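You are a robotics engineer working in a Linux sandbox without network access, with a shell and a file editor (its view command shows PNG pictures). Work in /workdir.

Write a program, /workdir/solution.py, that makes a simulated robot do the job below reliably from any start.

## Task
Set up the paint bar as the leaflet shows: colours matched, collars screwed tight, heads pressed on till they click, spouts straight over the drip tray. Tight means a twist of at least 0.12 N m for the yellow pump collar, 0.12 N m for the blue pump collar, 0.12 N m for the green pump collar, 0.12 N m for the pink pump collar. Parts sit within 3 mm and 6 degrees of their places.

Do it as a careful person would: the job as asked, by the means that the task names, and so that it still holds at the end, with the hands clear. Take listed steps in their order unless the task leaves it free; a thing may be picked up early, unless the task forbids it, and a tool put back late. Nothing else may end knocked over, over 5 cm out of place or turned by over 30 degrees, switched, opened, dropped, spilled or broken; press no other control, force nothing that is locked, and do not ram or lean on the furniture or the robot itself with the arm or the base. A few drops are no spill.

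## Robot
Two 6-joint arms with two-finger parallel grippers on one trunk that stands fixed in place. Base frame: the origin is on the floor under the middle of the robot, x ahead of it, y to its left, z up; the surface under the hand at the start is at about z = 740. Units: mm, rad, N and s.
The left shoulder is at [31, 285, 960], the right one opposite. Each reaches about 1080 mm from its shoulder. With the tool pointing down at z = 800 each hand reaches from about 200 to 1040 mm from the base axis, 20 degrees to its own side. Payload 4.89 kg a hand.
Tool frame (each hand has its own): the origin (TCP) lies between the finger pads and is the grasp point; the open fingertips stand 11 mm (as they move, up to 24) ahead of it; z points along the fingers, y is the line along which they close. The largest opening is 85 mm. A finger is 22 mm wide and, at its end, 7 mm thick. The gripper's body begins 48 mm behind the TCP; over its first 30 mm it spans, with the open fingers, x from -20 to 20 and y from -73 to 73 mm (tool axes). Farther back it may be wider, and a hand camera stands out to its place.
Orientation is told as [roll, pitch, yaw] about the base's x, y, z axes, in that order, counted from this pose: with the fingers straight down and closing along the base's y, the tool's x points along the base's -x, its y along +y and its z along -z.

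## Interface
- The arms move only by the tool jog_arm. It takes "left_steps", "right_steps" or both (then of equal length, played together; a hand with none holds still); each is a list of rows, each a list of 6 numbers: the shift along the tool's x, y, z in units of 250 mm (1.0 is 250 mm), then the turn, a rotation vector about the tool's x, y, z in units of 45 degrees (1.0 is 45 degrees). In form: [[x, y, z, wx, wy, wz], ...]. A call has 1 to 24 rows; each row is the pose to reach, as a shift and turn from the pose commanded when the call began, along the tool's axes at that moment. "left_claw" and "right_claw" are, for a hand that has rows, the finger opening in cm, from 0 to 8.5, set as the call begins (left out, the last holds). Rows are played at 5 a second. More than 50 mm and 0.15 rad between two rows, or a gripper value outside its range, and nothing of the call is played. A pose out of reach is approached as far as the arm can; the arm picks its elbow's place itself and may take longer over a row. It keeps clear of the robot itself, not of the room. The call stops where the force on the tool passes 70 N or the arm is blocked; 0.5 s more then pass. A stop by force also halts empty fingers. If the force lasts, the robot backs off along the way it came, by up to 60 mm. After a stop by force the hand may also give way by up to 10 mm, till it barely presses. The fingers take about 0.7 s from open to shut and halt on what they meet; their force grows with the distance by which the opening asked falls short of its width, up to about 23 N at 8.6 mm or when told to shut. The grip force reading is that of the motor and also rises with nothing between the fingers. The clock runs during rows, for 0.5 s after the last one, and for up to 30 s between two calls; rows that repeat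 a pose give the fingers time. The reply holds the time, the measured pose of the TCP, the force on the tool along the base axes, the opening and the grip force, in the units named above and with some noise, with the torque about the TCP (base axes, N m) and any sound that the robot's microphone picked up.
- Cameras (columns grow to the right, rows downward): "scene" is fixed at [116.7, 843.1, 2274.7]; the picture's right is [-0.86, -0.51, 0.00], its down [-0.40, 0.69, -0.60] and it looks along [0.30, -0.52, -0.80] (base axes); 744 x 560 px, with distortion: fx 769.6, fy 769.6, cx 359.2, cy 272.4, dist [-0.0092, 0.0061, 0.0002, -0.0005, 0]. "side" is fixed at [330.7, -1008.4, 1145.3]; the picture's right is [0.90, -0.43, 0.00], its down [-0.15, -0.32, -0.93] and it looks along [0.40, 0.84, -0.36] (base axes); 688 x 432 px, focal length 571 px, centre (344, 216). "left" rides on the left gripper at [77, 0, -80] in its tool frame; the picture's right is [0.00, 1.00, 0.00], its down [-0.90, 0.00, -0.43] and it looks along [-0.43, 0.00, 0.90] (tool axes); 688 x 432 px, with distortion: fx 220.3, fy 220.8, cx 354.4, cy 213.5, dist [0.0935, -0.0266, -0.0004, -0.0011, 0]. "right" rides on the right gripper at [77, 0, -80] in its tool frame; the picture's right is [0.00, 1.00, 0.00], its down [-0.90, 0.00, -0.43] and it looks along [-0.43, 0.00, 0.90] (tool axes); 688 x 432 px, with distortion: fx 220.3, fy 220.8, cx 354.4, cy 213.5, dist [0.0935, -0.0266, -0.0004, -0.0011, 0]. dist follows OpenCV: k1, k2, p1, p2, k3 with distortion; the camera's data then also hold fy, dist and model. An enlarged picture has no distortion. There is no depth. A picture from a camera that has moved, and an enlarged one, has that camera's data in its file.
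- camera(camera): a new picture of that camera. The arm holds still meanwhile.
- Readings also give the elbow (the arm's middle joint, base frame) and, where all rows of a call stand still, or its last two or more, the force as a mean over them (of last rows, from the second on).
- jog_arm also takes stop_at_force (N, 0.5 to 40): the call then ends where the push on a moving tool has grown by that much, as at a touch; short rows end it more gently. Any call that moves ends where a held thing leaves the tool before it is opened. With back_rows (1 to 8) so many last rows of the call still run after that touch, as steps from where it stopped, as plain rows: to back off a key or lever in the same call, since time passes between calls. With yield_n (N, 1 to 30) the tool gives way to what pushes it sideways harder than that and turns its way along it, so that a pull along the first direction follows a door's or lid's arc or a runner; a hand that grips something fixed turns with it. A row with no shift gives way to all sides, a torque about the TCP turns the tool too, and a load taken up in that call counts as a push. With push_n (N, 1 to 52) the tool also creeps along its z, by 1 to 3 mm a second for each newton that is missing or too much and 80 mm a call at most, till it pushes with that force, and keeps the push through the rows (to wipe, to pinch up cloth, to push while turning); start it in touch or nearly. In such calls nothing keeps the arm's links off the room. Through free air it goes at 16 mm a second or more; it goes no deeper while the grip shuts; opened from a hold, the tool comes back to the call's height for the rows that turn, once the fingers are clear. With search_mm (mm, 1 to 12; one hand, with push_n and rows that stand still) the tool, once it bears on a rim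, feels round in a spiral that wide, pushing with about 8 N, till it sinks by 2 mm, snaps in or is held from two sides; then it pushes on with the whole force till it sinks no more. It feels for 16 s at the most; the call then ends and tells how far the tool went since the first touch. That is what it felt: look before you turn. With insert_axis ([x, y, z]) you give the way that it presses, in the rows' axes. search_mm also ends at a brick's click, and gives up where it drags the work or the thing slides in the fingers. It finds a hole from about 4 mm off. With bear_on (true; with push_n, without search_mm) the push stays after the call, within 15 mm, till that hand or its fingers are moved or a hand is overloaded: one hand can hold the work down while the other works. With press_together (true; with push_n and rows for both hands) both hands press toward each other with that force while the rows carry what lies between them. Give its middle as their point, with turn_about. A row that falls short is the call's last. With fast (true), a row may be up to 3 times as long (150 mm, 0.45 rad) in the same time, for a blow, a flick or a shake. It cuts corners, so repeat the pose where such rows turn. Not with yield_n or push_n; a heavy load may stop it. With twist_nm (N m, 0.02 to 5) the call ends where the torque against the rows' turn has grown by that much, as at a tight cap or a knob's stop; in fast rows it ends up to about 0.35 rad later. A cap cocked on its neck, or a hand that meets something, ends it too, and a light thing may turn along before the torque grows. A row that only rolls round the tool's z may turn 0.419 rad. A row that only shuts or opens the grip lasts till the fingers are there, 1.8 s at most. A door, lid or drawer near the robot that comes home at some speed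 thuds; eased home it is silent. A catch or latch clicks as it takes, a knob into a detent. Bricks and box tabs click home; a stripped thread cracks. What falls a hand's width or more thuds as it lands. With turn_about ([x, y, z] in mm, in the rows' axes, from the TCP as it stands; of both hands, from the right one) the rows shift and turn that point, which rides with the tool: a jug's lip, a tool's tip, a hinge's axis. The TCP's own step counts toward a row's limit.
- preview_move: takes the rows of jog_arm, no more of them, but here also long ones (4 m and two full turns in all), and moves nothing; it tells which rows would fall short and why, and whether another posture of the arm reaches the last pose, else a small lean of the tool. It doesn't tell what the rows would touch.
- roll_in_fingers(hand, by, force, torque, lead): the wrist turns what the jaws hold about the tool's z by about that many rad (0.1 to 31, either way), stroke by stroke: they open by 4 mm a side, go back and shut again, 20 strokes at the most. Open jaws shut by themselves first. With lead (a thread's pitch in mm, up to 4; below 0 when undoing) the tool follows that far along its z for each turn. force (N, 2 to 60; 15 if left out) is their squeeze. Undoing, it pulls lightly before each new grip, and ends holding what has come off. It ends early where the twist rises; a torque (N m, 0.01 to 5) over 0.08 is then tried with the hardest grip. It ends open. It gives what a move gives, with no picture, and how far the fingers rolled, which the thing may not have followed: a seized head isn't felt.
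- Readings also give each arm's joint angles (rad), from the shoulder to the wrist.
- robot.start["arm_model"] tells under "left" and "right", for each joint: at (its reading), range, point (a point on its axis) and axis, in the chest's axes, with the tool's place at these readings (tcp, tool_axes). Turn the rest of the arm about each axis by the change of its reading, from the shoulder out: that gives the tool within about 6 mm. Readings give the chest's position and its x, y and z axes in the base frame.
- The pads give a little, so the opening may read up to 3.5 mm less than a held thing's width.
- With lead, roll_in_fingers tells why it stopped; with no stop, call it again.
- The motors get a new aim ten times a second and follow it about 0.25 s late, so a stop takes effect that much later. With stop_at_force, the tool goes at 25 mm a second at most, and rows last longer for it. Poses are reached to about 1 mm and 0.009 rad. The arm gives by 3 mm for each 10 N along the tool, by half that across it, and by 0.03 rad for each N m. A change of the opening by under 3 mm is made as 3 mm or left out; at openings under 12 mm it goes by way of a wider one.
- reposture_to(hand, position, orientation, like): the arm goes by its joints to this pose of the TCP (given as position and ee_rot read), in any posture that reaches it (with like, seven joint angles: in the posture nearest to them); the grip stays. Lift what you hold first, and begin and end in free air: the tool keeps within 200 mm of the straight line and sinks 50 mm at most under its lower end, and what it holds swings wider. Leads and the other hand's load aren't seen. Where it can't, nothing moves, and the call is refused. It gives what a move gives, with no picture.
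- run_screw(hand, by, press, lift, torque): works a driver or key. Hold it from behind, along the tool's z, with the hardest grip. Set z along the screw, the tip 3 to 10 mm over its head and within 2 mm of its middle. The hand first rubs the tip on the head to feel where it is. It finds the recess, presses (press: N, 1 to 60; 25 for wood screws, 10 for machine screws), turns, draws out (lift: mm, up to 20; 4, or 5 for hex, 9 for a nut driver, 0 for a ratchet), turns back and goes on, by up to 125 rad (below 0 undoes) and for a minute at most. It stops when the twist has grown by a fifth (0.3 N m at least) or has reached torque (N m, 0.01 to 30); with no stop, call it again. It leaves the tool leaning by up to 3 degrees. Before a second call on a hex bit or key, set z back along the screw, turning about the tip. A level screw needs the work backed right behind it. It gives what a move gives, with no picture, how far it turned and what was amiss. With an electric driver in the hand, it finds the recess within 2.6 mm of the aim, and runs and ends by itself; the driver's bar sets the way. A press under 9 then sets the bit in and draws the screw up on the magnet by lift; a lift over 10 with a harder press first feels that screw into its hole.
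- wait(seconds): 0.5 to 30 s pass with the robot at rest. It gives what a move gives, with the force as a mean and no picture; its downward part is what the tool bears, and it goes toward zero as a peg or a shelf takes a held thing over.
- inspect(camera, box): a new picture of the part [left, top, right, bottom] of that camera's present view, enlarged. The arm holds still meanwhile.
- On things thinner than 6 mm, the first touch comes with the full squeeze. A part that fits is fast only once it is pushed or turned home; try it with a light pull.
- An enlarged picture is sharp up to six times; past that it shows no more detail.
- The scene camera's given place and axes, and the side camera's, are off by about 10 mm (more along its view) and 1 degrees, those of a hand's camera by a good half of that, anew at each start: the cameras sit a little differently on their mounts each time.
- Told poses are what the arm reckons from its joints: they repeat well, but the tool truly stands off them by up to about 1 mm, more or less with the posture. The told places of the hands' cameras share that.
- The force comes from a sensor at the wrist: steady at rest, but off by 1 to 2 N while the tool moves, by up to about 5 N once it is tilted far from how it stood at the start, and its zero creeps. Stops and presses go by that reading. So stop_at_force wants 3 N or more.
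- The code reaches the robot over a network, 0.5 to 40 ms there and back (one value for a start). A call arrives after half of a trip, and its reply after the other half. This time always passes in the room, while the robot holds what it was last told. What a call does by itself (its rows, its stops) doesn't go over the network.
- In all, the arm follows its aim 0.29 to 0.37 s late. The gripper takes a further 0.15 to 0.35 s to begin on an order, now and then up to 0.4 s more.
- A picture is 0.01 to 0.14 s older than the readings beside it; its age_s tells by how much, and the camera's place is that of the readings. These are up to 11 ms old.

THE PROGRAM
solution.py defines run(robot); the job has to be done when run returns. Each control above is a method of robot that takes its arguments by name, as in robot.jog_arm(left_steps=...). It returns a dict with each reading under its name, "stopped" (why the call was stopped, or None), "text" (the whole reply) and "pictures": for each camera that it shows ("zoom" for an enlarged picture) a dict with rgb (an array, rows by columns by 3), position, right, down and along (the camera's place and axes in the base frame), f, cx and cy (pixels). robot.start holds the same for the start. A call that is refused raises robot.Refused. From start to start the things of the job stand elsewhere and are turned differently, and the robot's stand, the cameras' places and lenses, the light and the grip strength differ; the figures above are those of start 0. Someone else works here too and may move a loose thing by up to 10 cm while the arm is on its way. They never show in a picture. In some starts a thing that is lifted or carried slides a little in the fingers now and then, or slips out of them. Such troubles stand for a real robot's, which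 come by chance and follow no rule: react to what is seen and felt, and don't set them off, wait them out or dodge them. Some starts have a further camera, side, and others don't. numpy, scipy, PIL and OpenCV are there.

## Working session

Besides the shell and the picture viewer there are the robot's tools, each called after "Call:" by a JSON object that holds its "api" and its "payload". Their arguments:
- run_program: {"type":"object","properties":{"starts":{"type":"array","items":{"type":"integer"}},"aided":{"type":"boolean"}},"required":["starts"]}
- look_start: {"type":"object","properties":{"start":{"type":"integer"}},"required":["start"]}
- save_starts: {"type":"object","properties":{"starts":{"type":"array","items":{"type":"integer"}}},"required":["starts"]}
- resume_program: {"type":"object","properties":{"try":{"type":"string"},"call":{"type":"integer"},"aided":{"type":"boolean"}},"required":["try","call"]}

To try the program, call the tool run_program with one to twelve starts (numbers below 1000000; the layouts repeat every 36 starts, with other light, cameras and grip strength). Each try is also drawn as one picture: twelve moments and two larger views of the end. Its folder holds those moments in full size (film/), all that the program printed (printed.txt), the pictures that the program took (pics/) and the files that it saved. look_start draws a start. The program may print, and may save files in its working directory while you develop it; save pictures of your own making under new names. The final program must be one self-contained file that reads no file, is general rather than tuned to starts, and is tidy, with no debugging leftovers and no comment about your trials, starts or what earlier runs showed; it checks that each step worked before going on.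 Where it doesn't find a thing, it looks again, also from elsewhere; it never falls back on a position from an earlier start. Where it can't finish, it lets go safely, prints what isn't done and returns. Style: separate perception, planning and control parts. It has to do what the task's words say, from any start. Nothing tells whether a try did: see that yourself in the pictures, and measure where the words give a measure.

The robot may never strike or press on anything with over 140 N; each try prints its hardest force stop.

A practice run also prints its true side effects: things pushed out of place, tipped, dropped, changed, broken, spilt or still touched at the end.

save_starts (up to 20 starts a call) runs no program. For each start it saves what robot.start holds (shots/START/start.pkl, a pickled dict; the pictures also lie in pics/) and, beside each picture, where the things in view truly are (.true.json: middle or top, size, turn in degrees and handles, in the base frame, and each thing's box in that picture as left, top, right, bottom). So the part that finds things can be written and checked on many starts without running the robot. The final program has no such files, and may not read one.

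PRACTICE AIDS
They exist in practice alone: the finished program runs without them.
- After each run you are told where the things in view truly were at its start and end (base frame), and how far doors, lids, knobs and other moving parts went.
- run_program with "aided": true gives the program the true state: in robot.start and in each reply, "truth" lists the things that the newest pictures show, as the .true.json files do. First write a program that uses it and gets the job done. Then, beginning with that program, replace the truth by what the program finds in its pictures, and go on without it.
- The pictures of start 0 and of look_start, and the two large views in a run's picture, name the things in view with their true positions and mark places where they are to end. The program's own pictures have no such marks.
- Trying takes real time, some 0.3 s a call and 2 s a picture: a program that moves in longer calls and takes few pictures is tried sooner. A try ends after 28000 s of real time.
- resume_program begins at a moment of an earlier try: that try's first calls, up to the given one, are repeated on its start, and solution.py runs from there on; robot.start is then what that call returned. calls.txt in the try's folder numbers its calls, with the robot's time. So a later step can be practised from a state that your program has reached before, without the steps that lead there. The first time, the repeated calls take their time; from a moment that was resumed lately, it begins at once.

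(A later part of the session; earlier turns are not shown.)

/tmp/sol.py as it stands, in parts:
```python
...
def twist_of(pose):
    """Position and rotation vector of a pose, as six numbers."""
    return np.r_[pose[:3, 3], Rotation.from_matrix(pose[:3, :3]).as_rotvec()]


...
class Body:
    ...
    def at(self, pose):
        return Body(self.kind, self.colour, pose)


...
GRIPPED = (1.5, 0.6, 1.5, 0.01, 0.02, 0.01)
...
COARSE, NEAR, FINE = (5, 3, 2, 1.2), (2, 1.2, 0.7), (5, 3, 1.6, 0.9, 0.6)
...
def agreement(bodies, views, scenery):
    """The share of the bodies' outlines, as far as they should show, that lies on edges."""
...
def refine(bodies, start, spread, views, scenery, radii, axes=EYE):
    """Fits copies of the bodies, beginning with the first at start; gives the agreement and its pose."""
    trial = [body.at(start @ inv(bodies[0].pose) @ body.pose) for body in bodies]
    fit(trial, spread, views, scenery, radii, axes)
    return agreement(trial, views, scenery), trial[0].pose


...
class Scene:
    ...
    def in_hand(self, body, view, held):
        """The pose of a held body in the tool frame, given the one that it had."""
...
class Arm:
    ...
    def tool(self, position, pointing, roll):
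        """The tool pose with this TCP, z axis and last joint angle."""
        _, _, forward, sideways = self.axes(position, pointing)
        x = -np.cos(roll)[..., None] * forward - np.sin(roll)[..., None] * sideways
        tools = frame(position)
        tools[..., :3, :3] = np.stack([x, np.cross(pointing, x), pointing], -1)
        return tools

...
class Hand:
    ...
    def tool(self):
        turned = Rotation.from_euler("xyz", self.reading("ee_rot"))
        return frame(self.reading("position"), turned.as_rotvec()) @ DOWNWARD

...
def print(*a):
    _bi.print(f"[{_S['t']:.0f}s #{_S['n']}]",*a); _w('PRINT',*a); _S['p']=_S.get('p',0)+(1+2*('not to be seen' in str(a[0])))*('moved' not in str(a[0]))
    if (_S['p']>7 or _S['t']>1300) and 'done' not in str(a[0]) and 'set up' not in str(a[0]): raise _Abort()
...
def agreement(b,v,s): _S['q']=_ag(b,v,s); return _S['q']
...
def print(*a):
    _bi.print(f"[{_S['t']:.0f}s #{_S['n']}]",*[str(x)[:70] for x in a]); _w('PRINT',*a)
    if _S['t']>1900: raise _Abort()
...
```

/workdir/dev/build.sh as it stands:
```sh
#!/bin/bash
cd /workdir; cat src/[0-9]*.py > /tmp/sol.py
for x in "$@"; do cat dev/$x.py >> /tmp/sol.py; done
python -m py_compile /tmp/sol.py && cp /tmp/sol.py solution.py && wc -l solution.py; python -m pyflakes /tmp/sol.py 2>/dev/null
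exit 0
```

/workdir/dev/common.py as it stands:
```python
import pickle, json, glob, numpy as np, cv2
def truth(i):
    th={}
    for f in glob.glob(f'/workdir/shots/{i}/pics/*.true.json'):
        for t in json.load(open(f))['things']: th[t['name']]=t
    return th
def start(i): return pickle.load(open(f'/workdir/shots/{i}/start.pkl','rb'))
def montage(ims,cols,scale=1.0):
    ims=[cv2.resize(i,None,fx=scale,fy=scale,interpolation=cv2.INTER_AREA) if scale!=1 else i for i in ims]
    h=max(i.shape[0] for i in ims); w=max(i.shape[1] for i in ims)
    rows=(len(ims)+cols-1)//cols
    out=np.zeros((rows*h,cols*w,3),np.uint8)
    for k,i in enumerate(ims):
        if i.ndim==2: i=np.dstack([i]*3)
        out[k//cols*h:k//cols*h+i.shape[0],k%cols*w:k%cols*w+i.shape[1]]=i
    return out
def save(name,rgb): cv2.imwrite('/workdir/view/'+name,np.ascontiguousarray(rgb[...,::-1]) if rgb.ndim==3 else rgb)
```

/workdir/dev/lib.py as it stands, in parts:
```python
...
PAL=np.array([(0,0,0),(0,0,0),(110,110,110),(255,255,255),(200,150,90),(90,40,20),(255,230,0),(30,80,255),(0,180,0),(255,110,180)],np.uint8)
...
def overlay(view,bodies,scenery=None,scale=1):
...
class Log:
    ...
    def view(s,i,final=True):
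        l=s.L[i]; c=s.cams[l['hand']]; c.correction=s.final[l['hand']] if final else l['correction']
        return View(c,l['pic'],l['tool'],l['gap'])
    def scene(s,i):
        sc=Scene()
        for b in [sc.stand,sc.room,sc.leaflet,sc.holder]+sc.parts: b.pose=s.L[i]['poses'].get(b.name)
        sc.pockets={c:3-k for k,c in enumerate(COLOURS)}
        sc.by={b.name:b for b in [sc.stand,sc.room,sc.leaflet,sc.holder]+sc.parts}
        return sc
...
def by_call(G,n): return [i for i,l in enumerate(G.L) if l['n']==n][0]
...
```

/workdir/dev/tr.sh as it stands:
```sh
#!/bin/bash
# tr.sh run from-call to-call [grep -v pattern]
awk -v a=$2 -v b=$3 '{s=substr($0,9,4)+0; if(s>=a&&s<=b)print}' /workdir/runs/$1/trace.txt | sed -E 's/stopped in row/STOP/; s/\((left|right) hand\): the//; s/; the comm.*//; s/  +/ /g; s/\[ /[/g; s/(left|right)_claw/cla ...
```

```bash
cd /workdir && W=200 dev/tr.sh 027_start142 118 152; echo;  W=220 dev/tr.sh 027_start144 440 470
```

```text
 229.2 #118 > r 3 {push_n: 4} [690.5, -79.9, 860.0] [0.1 0. 179.8] F [-0.9, 0.4, 5.6] Tz -0.02 gap 32.5 
 234.4 #119 > r 21 {twist_nm: 0.1, push_n: 4} [690.9, -79.7, 857.5] [0. 0.2 -84.3] F [-0.1, 0.4, 0.2] Tz -0.14 gap 32.5 STOP 19 torque grew by the amount asked
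 235.7 #120 > r 1 {claw: 4.3} [690.9, -79.7, 857.5] [0. 0.2 -83.7] F [-0.4, 0.2, 0.2] Tz 0.0 gap 43.7 
 238.9 #121 > r 12 [691.0, -80.2, 857.6] [0. 0.1 -179.6] F [-1.0, 0.8, 0.0] Tz -0.02 gap 43.7 
 238.9 #121 stroke -310 twist 0.10 z 843.0
 239.7 #122 > r 1 {saf: 8} [691.0, -79.3, 859.0] [-0.2 0.1 -179.7] F [-0.8, 0.1, 0.2] Tz -0.02 gap 43.7 
 241.4 #123 > r 1 {claw: 0.0} [690.2, -79.6, 858.9] [-0.3 0. -179.8] F [-1.6, 1.9, -0.2] Tz -0.08 gap 32.8 
 242.8 #124 > r 13 {twist_nm: 0.2} [689.8, -79.7, 858.8] [-0.3 0. 173.7] F [-0.7, -0.4, -0.3] Tz -0.04 gap 32.8 STOP 4 torque grew by the amount asked
 244.1 #125 > r 1 {claw: 4.3} [689.9, -79.7, 858.8] [-0.3 0. 173.8] F [-0.4, -0.5, -0.1] Tz -0.02 gap 43.7 
 245.0 #126 > r 1 [689.9, -79.7, 858.9] [-0.3 0. -179.8] F [0.0, -0.1, 0.2] Tz -0.01 gap 43.7 
 245.0 #126 stroke -30 twist 0.14 z 843.0
 245.8 #127 > r 1 {saf: 8} [691.3, -79.8, 859.0] [-0.3 0. -179.9] F [0.0, 0.2, 0.4] Tz -0.02 gap 43.7 
 247.3 #128 > r 1 {claw: 0.0} [691.3, -79.7, 858.9] [0. 0.1 -179.9] F [-0.3, 0.4, 0.2] Tz -0.02 gap 32.5 
 248.5 #129 > r 3 {push_n: 4} [691.3, -79.7, 858.9] [0. 0.1 -179.9] F [-1.7, -0.4, 6.3] Tz -0.02 gap 32.5 
 249.4 #130 > r 21 {twist_nm: 0.1, push_n: 4} [691.4, -79.4, 858.7] [0. 0.1 175.8] F [-0.2, -0.5, 1.1] Tz -0.2 gap 32.8 STOP 2 torque grew by the amount asked
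 250.7 #131 > r 1 {claw: 4.3} [691.4, -79.4, 858.7] [-0.1 0.1 177. ] F [0.3, 0.0, 0.0] Tz -0.03 gap 43.7 
 251.6 #132 > r 1 [691.5, -79.4, 858.7] [-0.1 0.1 -179.1] F [-0.7, 0.3, 0.2] Tz -0.01 gap 43.7 
 251.6 #132 stroke -310 twist 0.10 z 843.0
 252.4 #133 > r 1 {saf: 8} [690.5, -79.7, 858.5] [-0.1 0.1 -179.6] F [-0.6, -0.3, -0.3] Tz 0.0 gap 43.7 
 253.9 #134 > r 1 {claw: 0.0} [690.5, -79.6, 858.6] [-0.1 0.1 -179.6] F [-0.3, 0.3, -0.3] Tz -0.01 gap 32.8 
 255.4 #135 > r 13 {twist_nm: 0.2} [690.5, -80.0, 858.6] [0. 0.2 173.4] F [-0.5, 0.3, -0.3] Tz -0.05 gap 32.8 STOP 5 torque grew by the amount asked
 256.4 #136 > r 1 {claw: 4.3} [690.5, -80.0, 858.6] [0. 0.2 173.5] F [-0.3, 0.6, -0.2] Tz -0.05 gap 43.1 
 257.3 #137 > r 1 [690.5, -80.0, 858.6] [0. 0.2 179.8] F [-0.4, -0.1, 0.1] Tz -0.02 gap 43.1 
 257.3 #137 stroke -30 twist 0.19 z 843.0
 258.6 #138 > r 3 [690.4, -79.8, 919.3] [0. 0.2 179.8] F [-0.4, -0.6, -0.1] Tz -0.03 gap 43.7 
 258.6 #139 view 30 zoom 1.0
 258.6 #139 confirm stand 0.79 q=0.79 [659. -40.7 740. ]/[0.1 -0. -0.3] est-true [-0. -0.7 0. ] true [659.0, -40.0, 758.0] yaw -90.0 tilt 0
 258.6 #139 confirm green pump 0.66 q=0.66 [691.4 -80.2 843.2]/[-0.1 -0.5 -0.2] est-true [0.6 -0.3 0.2] true [691.0, -80.0, 818.0] yaw -53.0 tilt 0
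 258.6 #139 seating green pump True [0.7 0.3 0.5 0. ]
 258.6 #139 seat pink pump <right w33/50 c6.6 place-lean 55 exit [0. 0. 49.] goal [690.4 -158. 849.8]>
 258.6 #139 pick pink pump <right w33/50 c6.6 place-lean 55 exit [0. 0. 49.] goal [690.4 -158. 849.8]>
 263.8 #140 > r 20 {claw: 5.0} [584.4, -332.4, 895.8] [-18.9 -17.6 60.1] F [-0.6, 1.2, 0.7] Tz -0.02 gap 50.4 
 266.5 #141 > r 10 {claw: 5.0} [549.2, -415.7, 818.0] [0. -33.6 11.1] F [-0.4, 1.7, 0.1] Tz -0.06 gap 50.4 
 266.5 #142 view 31 zoom 1.0
 266.5 #142 confirm pink pump 0.87 q=0.87 [588.4 -408.1 757.2]/[120.2 11.2 -123. ] est-true [-1. -0.5 0.6] true [614.0, -403.0, 756.0] yaw -79.0 tilt 88
 267.5 #143 > r 1 [558.7, -413.6, 802.2] [0. -33.6 10.6] F [-0.7, 1.1, -0.4] Tz 0.0 gap 50.4 
 270.0 #144 > r 9 {saf: 6} [581.2, -409.6, 768.6] [0. -33.6 10.6] F [-0.4, 1.9, 0.0] Tz -0.07 gap 50.4 
 271.2 #145 > r 1 {claw: 0.0} [581.2, -409.6, 768.5] [0. -33.6 10.6] F [-0.4, 1.8, -0.2] Tz -0.07 gap 32.5 
 272.9 #146 > r 5 [580.9, -409.6, 817.3] [0. -33.6 10.6] F [0.3, 1.3, -1.0] Tz -0.02 gap 32.5 
 277.6 #147 > r 20 [688.8, -184.7, 953.0] [8.8 49.4 -21.2] F [-1.1, -1.2, -0.6] Tz -0.3 gap 32.5 
 278.6 #148 > r 2 [700.0, -163.6, 955.3] [0.4 55. -30. ] F [-0.7, -1.8, -0.6] Tz -0.36 gap 32.5 
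 278.6 #148 insert pink pump
 278.6 #148 line_up pink pump
 278.6 #149 view 32 zoom 3.4
 278.6 #149 in_hand pink pump q=0.86 [-4.9 0.1 3.2]/[0. 9.3 0. ] d [-2.8 0.1 3. ] est-true [-3.7 1.7 -3. ] true [690.0, -157.0, 922.0] yaw -135.0 tilt 0
 278.6 #149 confirm stand 0.79 q=0.79 [661.6 -40.7 740. ]/[0.1 0. -0.2] est-true [2.6 -0.8 0. ] true [659.0, -40.0, 758.0] yaw -90.0 tilt 0
 281.4 #150 > r 2 [701.5, -163.4, 956.2] [0. 45.9 -30.2] F [-1.0, -1.3, -0.7] Tz -0.29 gap 32.5 
 282.7 #151 > r 3 {saf: 6} [701.7, -163.4, 943.1] [-0.1 45.9 -30.2] F [-0.6, -1.4, -0.3] Tz -0.29 gap 32.5 
 285.1 #152 > r 20 {saf: 4.5} [702.7, -163.6, 921.6] [0. 45.8 -30.1] F [-1.0, -1.4, 0.6] Tz -0.31 gap 32.5 STOP 10 force

 812.7 #440 > r 13 {claw: 8.5} [494.4, -83.4, 986.5] [0.2 -14.9 79.8] F [0.0, -0.5, -0.3] Tz 0.01 gap 85.3 
 812.7 #441 view 85 zoom 1.0
 812.7 #441 locate yellow head True q=0.77 [502.6 -56. 740.1]/[0. -0. 36.1] est-true [-0.4 -0.1 0.3] true [522.0, -42.0, 750.0] yaw 126.0 tilt 0
 812.7 #441 seating yellow head False [272.4 -122.4 0. 144. ]
 812.7 #441 seat yellow head <left w24/42 c2.0 place-lean 0 exit [0. 0. 49.] goal [741.2 76.8 861.1]>
 812.7 #441 pick yellow head <left w24/42 c2.0 place-lean 0 exit [0. 0. 49.] goal [741.2 76.8 861.1]>
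 812.7 #441 park
 817.0 #442 > r 13 {claw: 8.5} [469.9, -489.8, 1090.1] [0.1 -10.1 0. ] F [0.5, 0.6, 0.3] Tz -0.01 gap 85.3 
 821.7 #443 > l 20 {claw: 4.2} [495.6, 45.6, 877.3] [1.6 0.8 -121.8] F [0.1, 0.4, 0.3] Tz 0.01 gap 42.0 
 823.3 #444 > l 5 {claw: 4.2} [502.4, -56.5, 827.1] [-0.2 -0.2 -144. ] F [0.3, 1.1, 0.3] Tz -0.01 gap 42.0 
 823.3 #445 view 86 zoom 1.0
 823.3 #445 confirm yellow head 0.00 q=0.15 [502.6 -56. 740.1]/[0. -0. 36.1] est-true [-57.4 4.9 0.3] true [579.0, -47.0, 750.0] yaw 120.0 tilt 0
 823.3 #445 locate yellow head True q=0.84 [557.6 -60. 740.1]/[-0. -0. 30.] est-true [-1. -1.3 0.3] true [579.0, -47.0, 750.0] yaw 120.0 tilt 0
 823.3 #445 confirm stand 0.52 q=0.52 [708. -40.3 739.8]/[0. 0.3 -0. ] est-true [-0.9 -0.3 -0.2] true [709.0, -40.0, 758.0] yaw -90.0 tilt 0
 823.3 #445 PRINT something has moved at the yellow head
 823.3 #445 seat yellow head <left w24/42 c0.5 place-lean 0 exit [0. 0. 49.] goal [740.7 76.7 861.1]>
 823.3 #445 pick yellow head <left w24/42 c0.5 place-lean 0 exit [0. 0. 49.] goal [740.7 76.7 861.1]>
 825.5 #446 > l 3 {claw: 4.2} [557.6, -59.5, 826.9] [0.1 -0.2 -150.1] F [-0.1, 0.3, -0.7] Tz 0.0 gap 42.0 
 825.5 #447 view 87 zoom 1.0
 825.5 #447 confirm yellow head 0.86 q=0.86 [557.6 -59.6 740.1]/[0. 0. 29.6] est-true [-0.9 -1. 0.3] true [579.0, -47.0, 750.0] yaw 120.0 tilt 0
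 825.5 #448 view 88 zoom 3.1
 825.5 #448 sideup yellow head est tilt 0 same 0.89 over 0.76 est-true [-0.9 -1. 0.3] true [579.0, -47.0, 750.0] yaw 120.0 tilt 0
 826.8 #449 > l 1 [557.7, -59.8, 806.8] [0.1 -0.2 -150.1] F [0.1, 0.9, 0.9] Tz 0.01 gap 42.0 
 829.2 #450 > l 9 {saf: 6} [557.4, -59.8, 766.8] [0.1 -0.1 -150.6] F [-0.3, 0.2, -0.2] Tz 0.01 gap 42.0 
 831.0 #451 > l 1 {claw: 0.0} [557.4, -59.8, 766.8] [0.1 -0.1 -150.6] F [-0.2, 0.3, -0.1] Tz 0.01 gap 24.1 
 832.7 #452 > l 5 [557.3, -59.6, 815.5] [0.1 -0.1 -150.6] F [-0.6, 0.6, -0.7] Tz -0.01 gap 24.1 
 837.3 #453 > l 20 [692.6, 40.3, 926.1] [0.2 0.2 -39.1] F [-0.6, -0.3, -0.1] Tz -0.01 gap 24.1 
 839.0 #454 > l 5 [736.1, 73.0, 924.1] [-0.1 0.4 -3.5] F [0.5, -0.4, 0.2] Tz 0.0 gap 24.1 
 839.0 #454 PRINT DROP yellow head [736. 73. 897.]
 840.4 #455 > l 2 {claw: 4.61} [736.2, 73.0, 924.1] [-0.1 0.4 -3.5] F [0.3, -0.3, 0.4] Tz 0.0 gap 46.1 
 840.4 #455 PRINT the left hand was stopped on its way: dropped
 840.4 #455 recover yellow head
 840.4 #455 withdraw
 841.6 #456 > l 1 {claw: 5.8100000000000005} [736.2, 73.0, 924.1] [-0.1 0.4 -3.5] F [0.5, -0.3, 0.2] Tz 0.0 gap 58.0 
 842.9 #457 > l 3 [736.4, 73.3, 984.2] [-0.1 0.4 -3.5] F [0.3, -0.2, -0.6] Tz -0.01 gap 58.0 
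 842.9 #457 look_for yellow head
 844.3 #458 > l 4 {claw: 8.5} [702.5, 73.6, 980.4] [0.2 -15.1 0.2] F [0.2, -0.1, -0.3] Tz -0.02 gap 84.7 
 844.3 #459 view 89 zoom 1.0
 847.7 #460 > l 13 {claw: 8.5} [729.9, 105.0, 979.7] [0. -15.2 -80.2] F [0.5, -1.5, -0.8] Tz -0.01 gap 84.7 
 847.7 #461 view 90 zoom 1.0
 847.7 #461 locate yellow head True q=0.70 [668.4 -35.4 773.3]/[136.2 -116.6 3. ] est-true [-0.8 -0.9 0.9] true [673.0, -58.0, 763.0] yaw -171.0 tilt 180
 847.7 #461 seating yellow head False [133.1 -88.1 178. 0.7]
 847.7 #461 inspect
 881.1 #462 > l 14 {claw: 8.5} [675.9, -40.3, 1108.6] [0. -15.3 0. ] F [-0.4, -0.2, -0.4] Tz -0.02 gap 84.7 
 881.1 #463 view 91 zoom 2.3
 881.1 #463 confirm stand 0.72 q=0.72 [708.2 -40.5 739.6]/[-0.1 0.3 -0. ] est-true [-0.7 -0.5 -0.4] true [709.0, -40.0, 758.0] yaw -90.0 tilt 0
 881.1 #463 confirm blue head 0.70 q=0.58 [741.3 -1.5 860.8]/[-0.7 0.8 -179.8] est-true [-0.1 -0.7 -0.8] true [718.0, -1.0, 872.0] yaw -90.0 tilt 0
 881.1 #463 confirm green head 0.68 q=0.54 [741.2 -79.7 861. ]/[-1.7 -0.2 -180. ] est-true [-0.1 -0.7 -0.4] true [718.0, -79.0, 872.0] yaw -90.0 tilt 0
 881.1 #463 confirm pink head 0.76 q=0.66 [741.2 -157.7 861.1]/[-0.3 0.5 -179.3] est-true [-0.2 -1. -0.6] true [718.0, -157.0, 872.0] yaw -90.0 tilt 0
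 881.1 #463 inspect
 912.2 #464 > l 2 {claw: 8.5} [675.6, -40.4, 1108.8] [0. -15.3 -0.1] F [-0.4, -0.4, -0.5] Tz -0.02 gap 84.7 
 912.2 #465 view 92 zoom 2.3
 912.2 #465 confirm stand 0.71 q=0.71 [708.3 -40.6 739.4]/[-0.1 0.3 0. ] est-true [-0.6 -0.6 -0.6] true [709.0, -40.0, 758.0] yaw -90.0 tilt 0
 912.2 #465 confirm blue head 0.68 q=0.58 [741.4 -1.4 860.8]/[-0.6 0.9 -179.9] est-true [-0. -0.5 -0.9] true [718.0, -1.0, 872.0] yaw -90.0 tilt 0
 912.2 #465 confirm green head 0.64 q=0.51 [741.3 -79.8 860.9]/[1.7 0.2 179.9] est-true [-0. -0.7 -0.4] true [718.0, -79.0, 872.0] yaw -90.0 tilt 0
 912.2 #465 confirm pink head 0.69 q=0.52 [741.3 -157.7 861.1]/[-0.3 0.4 -178.6] est-true [-0.2 -1.3 -0.7] true [718.0, -157.0, 872.0] yaw -90.0 tilt 0
 912.2 #465 inspect
 943.2 #466 > l 2 {claw: 8.5} [675.7, -40.4, 1108.8] [0.2 -14.8 -0.1] F [-0.5, 0.0, -1.0] Tz -0.03 gap 84.7 
 943.2 #467 view 93 zoom 2.3
 943.2 #467 confirm stand 0.72 q=0.72 [708.2 -40.4 739.3]/[-0.1 0.4 0. ] est-true [-0.7 -0.4 -0.7] true [709.0, -40.0, 758.0] yaw -90.0 tilt 0
 943.2 #467 confirm blue head 0.68 q=0.56 [741.3 -1.2 860.7]/[-0.5 1. -180. ] est-true [-0.2 -0.3 -0.9] true [718.0, -1.0, 872.0] yaw -90.0 tilt 0
 943.2 #467 confirm green head 0.67 q=0.52 [741.1 -79.6 860.8]/[1.7 0.3 180. ] est-true [-0.2 -0.6 -0.6] true [718.0, -79.0, 872.0] yaw -90.0 tilt 0
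 943.2 #467 confirm pink head 0.64 q=0.52 [741.2 -157.5 861. ]/[-0.3 0.4 -179.5] est-true [-0.3 -0.7 -0.7] true [718.0, -157.0, 872.0] yaw -90.0 tilt 0
 943.2 #467 return_holder
 943.2 #467 park
 947.5 #468 > l 14 {claw: 8.5} [469.2, 489.8, 1090.6] [-0.1 -10.2 0. ] F [-0.3, -0.2, -1.3] Tz -0.03 gap 84.7 
 947.5 #468 PRINT Not done: yellow head
```

```bash
cd /workdir && cat dev/lib.py; ls dev
```

```text
import os; os.environ["OMP_NUM_THREADS"]="1"; os.environ["OPENBLAS_NUM_THREADS"]="1"
import sys,time; sys.path.insert(0,'/workdir/dev')
from common import *
for _f in sorted(glob.glob('/workdir/src/[0-9]*.py')): exec(compile(open(_f).read(),_f,'exec'))
np.set_printoptions(precision=2,suppress=True,linewidth=170)
PAL=np.array([(0,0,0),(0,0,0),(110,110,110),(255,255,255),(200,150,90),(90,40,20),(255,230,0),(30,80,255),(0,180,0),(255,110,180)],np.uint8)
def true_body(t):
    n=t['name']; c=np.array(t['centre'],float); yaw=t['yaw']; col=next((k for k in COLOURS if k in n),None)
    if 'holder' in n: return Body('holder',None,shift(c[0],c[1],TABLE)@turn('z',yaw+90))
    if 'stand' in n: return Body('stand',None,shift(c[0],c[1],TABLE)@turn('z',yaw+90))
    if 'tray' in n: return Body('tray',None,shift(c[0],c[1],c[2]-10)@turn('z',yaw+90))
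    if 'bottle' in n: return Body('bottle',col,shift(*c)@turn('z',yaw)@turn('x',t['tilt'])@shift(z=-49.3))
    if 'collar' in n: return Body('pump',col,shift(*c)@turn('z',yaw)@turn('x',t['tilt'])@shift(z=25))
    if 'head' in n: return Body('head',col,shift(*c)@turn('z',yaw-90)@shift(-23.5,0,-10.2))
    if 'leaf' in n or 'card' in n: return Body('leaflet',None,shift(c[0],c[1],TABLE)@turn('z',yaw+90))
def true_bodies(things):
    return {b.name:b for b in map(true_body,things) if b}
def load_views(path):
    L=pickle.load(open(path,'rb')); cams={}; V=[]; th={}
    for l in L:
        if l['hand'] not in cams: cams[l['hand']]=Camera(l['pic'])
        v=View(cams[l['hand']],l['pic'],l['tool'],l.get('gap',85)); v.hand=l['hand']; V.append(v)
        th.update({t['name']:t for t in l.get('truth') or []})
    return V,cams,th
def overlay(view,bodies,scenery=None,scale=1):
    im=cv2.resize(view.rgb,None,fx=scale,fy=scale,interpolation=cv2.INTER_CUBIC)
    for b in bodies:
        line=trace(view,b,[o for o in (scenery or bodies) if o.name!=b.name],True)
        if not len(line.points): continue
        off,w=find_edges(view,line,2.5); off[w==0]=np.nan
        for p,o,d in zip(line.pixels,off,line.depths):
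            c=(0,0,255) if np.isnan(o) else (0,255,0) if abs(o)<max(1,.9*view.f/d) else (255,0,0)
            x,y=((p+.5)*scale-.5).round().astype(int); im[y:y+1+(scale>1),x:x+1+(scale>1)]=c
    return im
def true_scene(i):
    th=truth(i); B=true_bodies(th.values())
    if 'stand' not in B: B['stand']=Body('stand',None,shift(859,-40,TABLE))
    S=B['stand'].pose
    if 'holder' not in B: B['holder']=Body('holder',None,shift(949,-306,TABLE) if i==4 else S@shift(90,-335))
    if 'leaflet' not in B: B['leaflet']=Body('leaflet',None,S@shift(315,-25,0))
    B['room']=Body('room',None,S)
    if i==14: B['green pump'].pose=B['green pump'].pose@shift(z=-50)@turn('x',180)
    return B
def level_pump(b):
    z=b.pose[:3,2]; y=unit(np.cross(UP,z)) if abs(z[2])<.999 else b.pose[:3,1]
    P=b.pose.copy(); P[:3,:3]=np.c_[np.cross(y,z),y,z]; b.pose=P
class Log:
    def __init__(s,run):
        s.L=pickle.load(open(f'/workdir/runs/{run}/log.pkl','rb')); s.cams={}
        for l in s.L:
            l['pic']['rgb']=cv2.imdecode(l['pic']['rgb'],1)
            if l['hand'] not in s.cams: s.cams[l['hand']]=Camera(l['pic'])
        s.final={l['hand']:l['correction'] for l in s.L}
    def view(s,i,final=True):
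        l=s.L[i]; c=s.cams[l['hand']]; c.correction=s.final[l['hand']] if final else l['correction']
        return View(c,l['pic'],l['tool'],l['gap'])
    def scene(s,i):
        sc=Scene()
        for b in [sc.stand,sc.room,sc.leaflet,sc.holder]+sc.parts: b.pose=s.L[i]['poses'].get(b.name)
        sc.pockets={c:3-k for k,c in enumerate(COLOURS)}
        sc.by={b.name:b for b in [sc.stand,sc.room,sc.leaflet,sc.holder]+sc.parts}
        return sc
    def truth(s,i): return true_bodies(s.L[i]['truth'])
def arms_of(i): s=start(i%36); return [Arm(h,s) for h in('left','right')]
def by_call(G,n): return [i for i,l in enumerate(G.L) if l['n']==n][0]
def show(G,n,names=None,est=False):
    i=by_call(G,n); v=G.view(i); T={b.name:b for b in G.scene(i).known} if est else G.truth(i)
    im=overlay(v,[b for k,b in T.items() if k!='room' and (names is None or k in names)],[b for k,b in T.items() if k!='room'])
    cv2.putText(im,str(n),(30,30),0,.7,(255,0,0),2); return im
COLS={'yellow':(200,180,0),'blue':(30,80,255),'green':(0,150,0),'pink':(255,80,160),None:(90,60,30)}
def topdown(bodies,extra=(),x0=400,x1=1200,y0=-650,y1=650,s=0.6,title=''):
    im=np.full((int((x1-x0)*s),int((y1-y0)*s),3),255,np.uint8)
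    px=lambda P:np.c_[(y1-P[:,1])*s,(x1-P[:,0])*s].round().astype(np.int32)
    for b in bodies:
        if b.kind=='room': continue
        for p in b.shape.solids: cv2.polylines(im,[cv2.convexHull(px(carry(b.pose,p.corners)))],True,COLS[b.colour],1)
    for pose,shape in extra:
        for p in shape.solids: cv2.polylines(im,[cv2.convexHull(px(carry(pose,p.corners)))],True,(255,0,0),1)
    cv2.putText(im,str(title),(10,25),0,.7,(0,0,0),2)
    return im
build.sh
cal1.py
cal2.py
cal3.py
cal4.py
cal5.py
chaos.py
col.py
collect.py
common.py
drop.py
e1.py
e2.py
e3.py
e4.py
ed.py
fl1.py
force.py
g1.py
g2.py
g3.py
geo.py
he_left0.npy
he_right0.npy
hook.py
last.py
lib.py
lk1.py
maps.py
mv1.py
p1.py
pl1.py
pl2.py
pl3.py
pl4.py
reg_collect.py
reg_inhand.py
rs.py
t1.py
t2.py
t3.py
t4.py
t5.py
t6.py
tr.sh
tr1.py
tr2.py
tr3.py
tr4.py
tr5.py
xlib.py
xlib2.py
```

```bash
cd /workdir && cat > dev/a1.py <<'E'
exec(open('/workdir/dev/lib.py').read())
G=Log('027_start142')
i=by_call(G,149); v=G.view(i); sc=G.scene(i); b=sc.by['pink pump']; held=G.L[i]['load'][1]
ims=[]
score,pose=refine([b],v.tool@held,GRIPPED,[v],sc.known,FINE[1:],v.tool); print(score, twist_of(inv(v.tool)@pose@inv(held)))
ims.append(overlay(v,[b.at(pose)],sc.known))
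h2=sc.in_hand(b,v,held); print(agreement([b.at(v.tool@h2)],[v],sc.known))
ims.append(overlay(v,[b.at(v.tool@h2)],sc.known))
ims.append(PAL[v.looks]); ims.append(overlay(v,[sc.stand]+[sc.by['pink bottle']],sc.known))
save('a1.png',montage(ims,2))
E
python dev/a1.py
```

```text
0.7454545454545455 [-1.38  0.22 -1.02  0.    0.01  0.  ]
0.8627906976744186
```

View /workdir/view/a1.png

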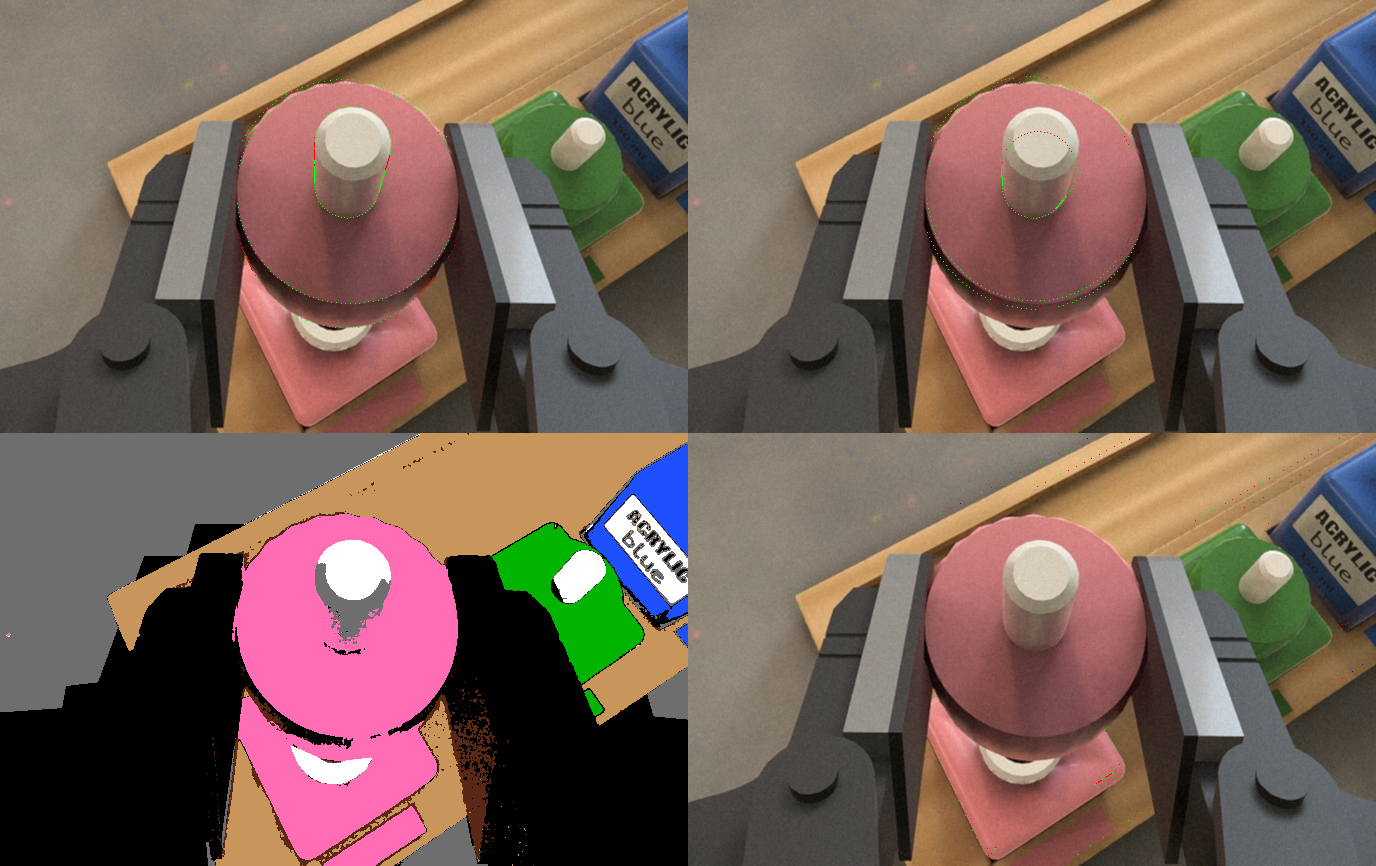

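```bash
cd /workdir && dev/build.sh && grep -c "DEV HOOK" solution.py
```

```text
2209 solution.py
0
```

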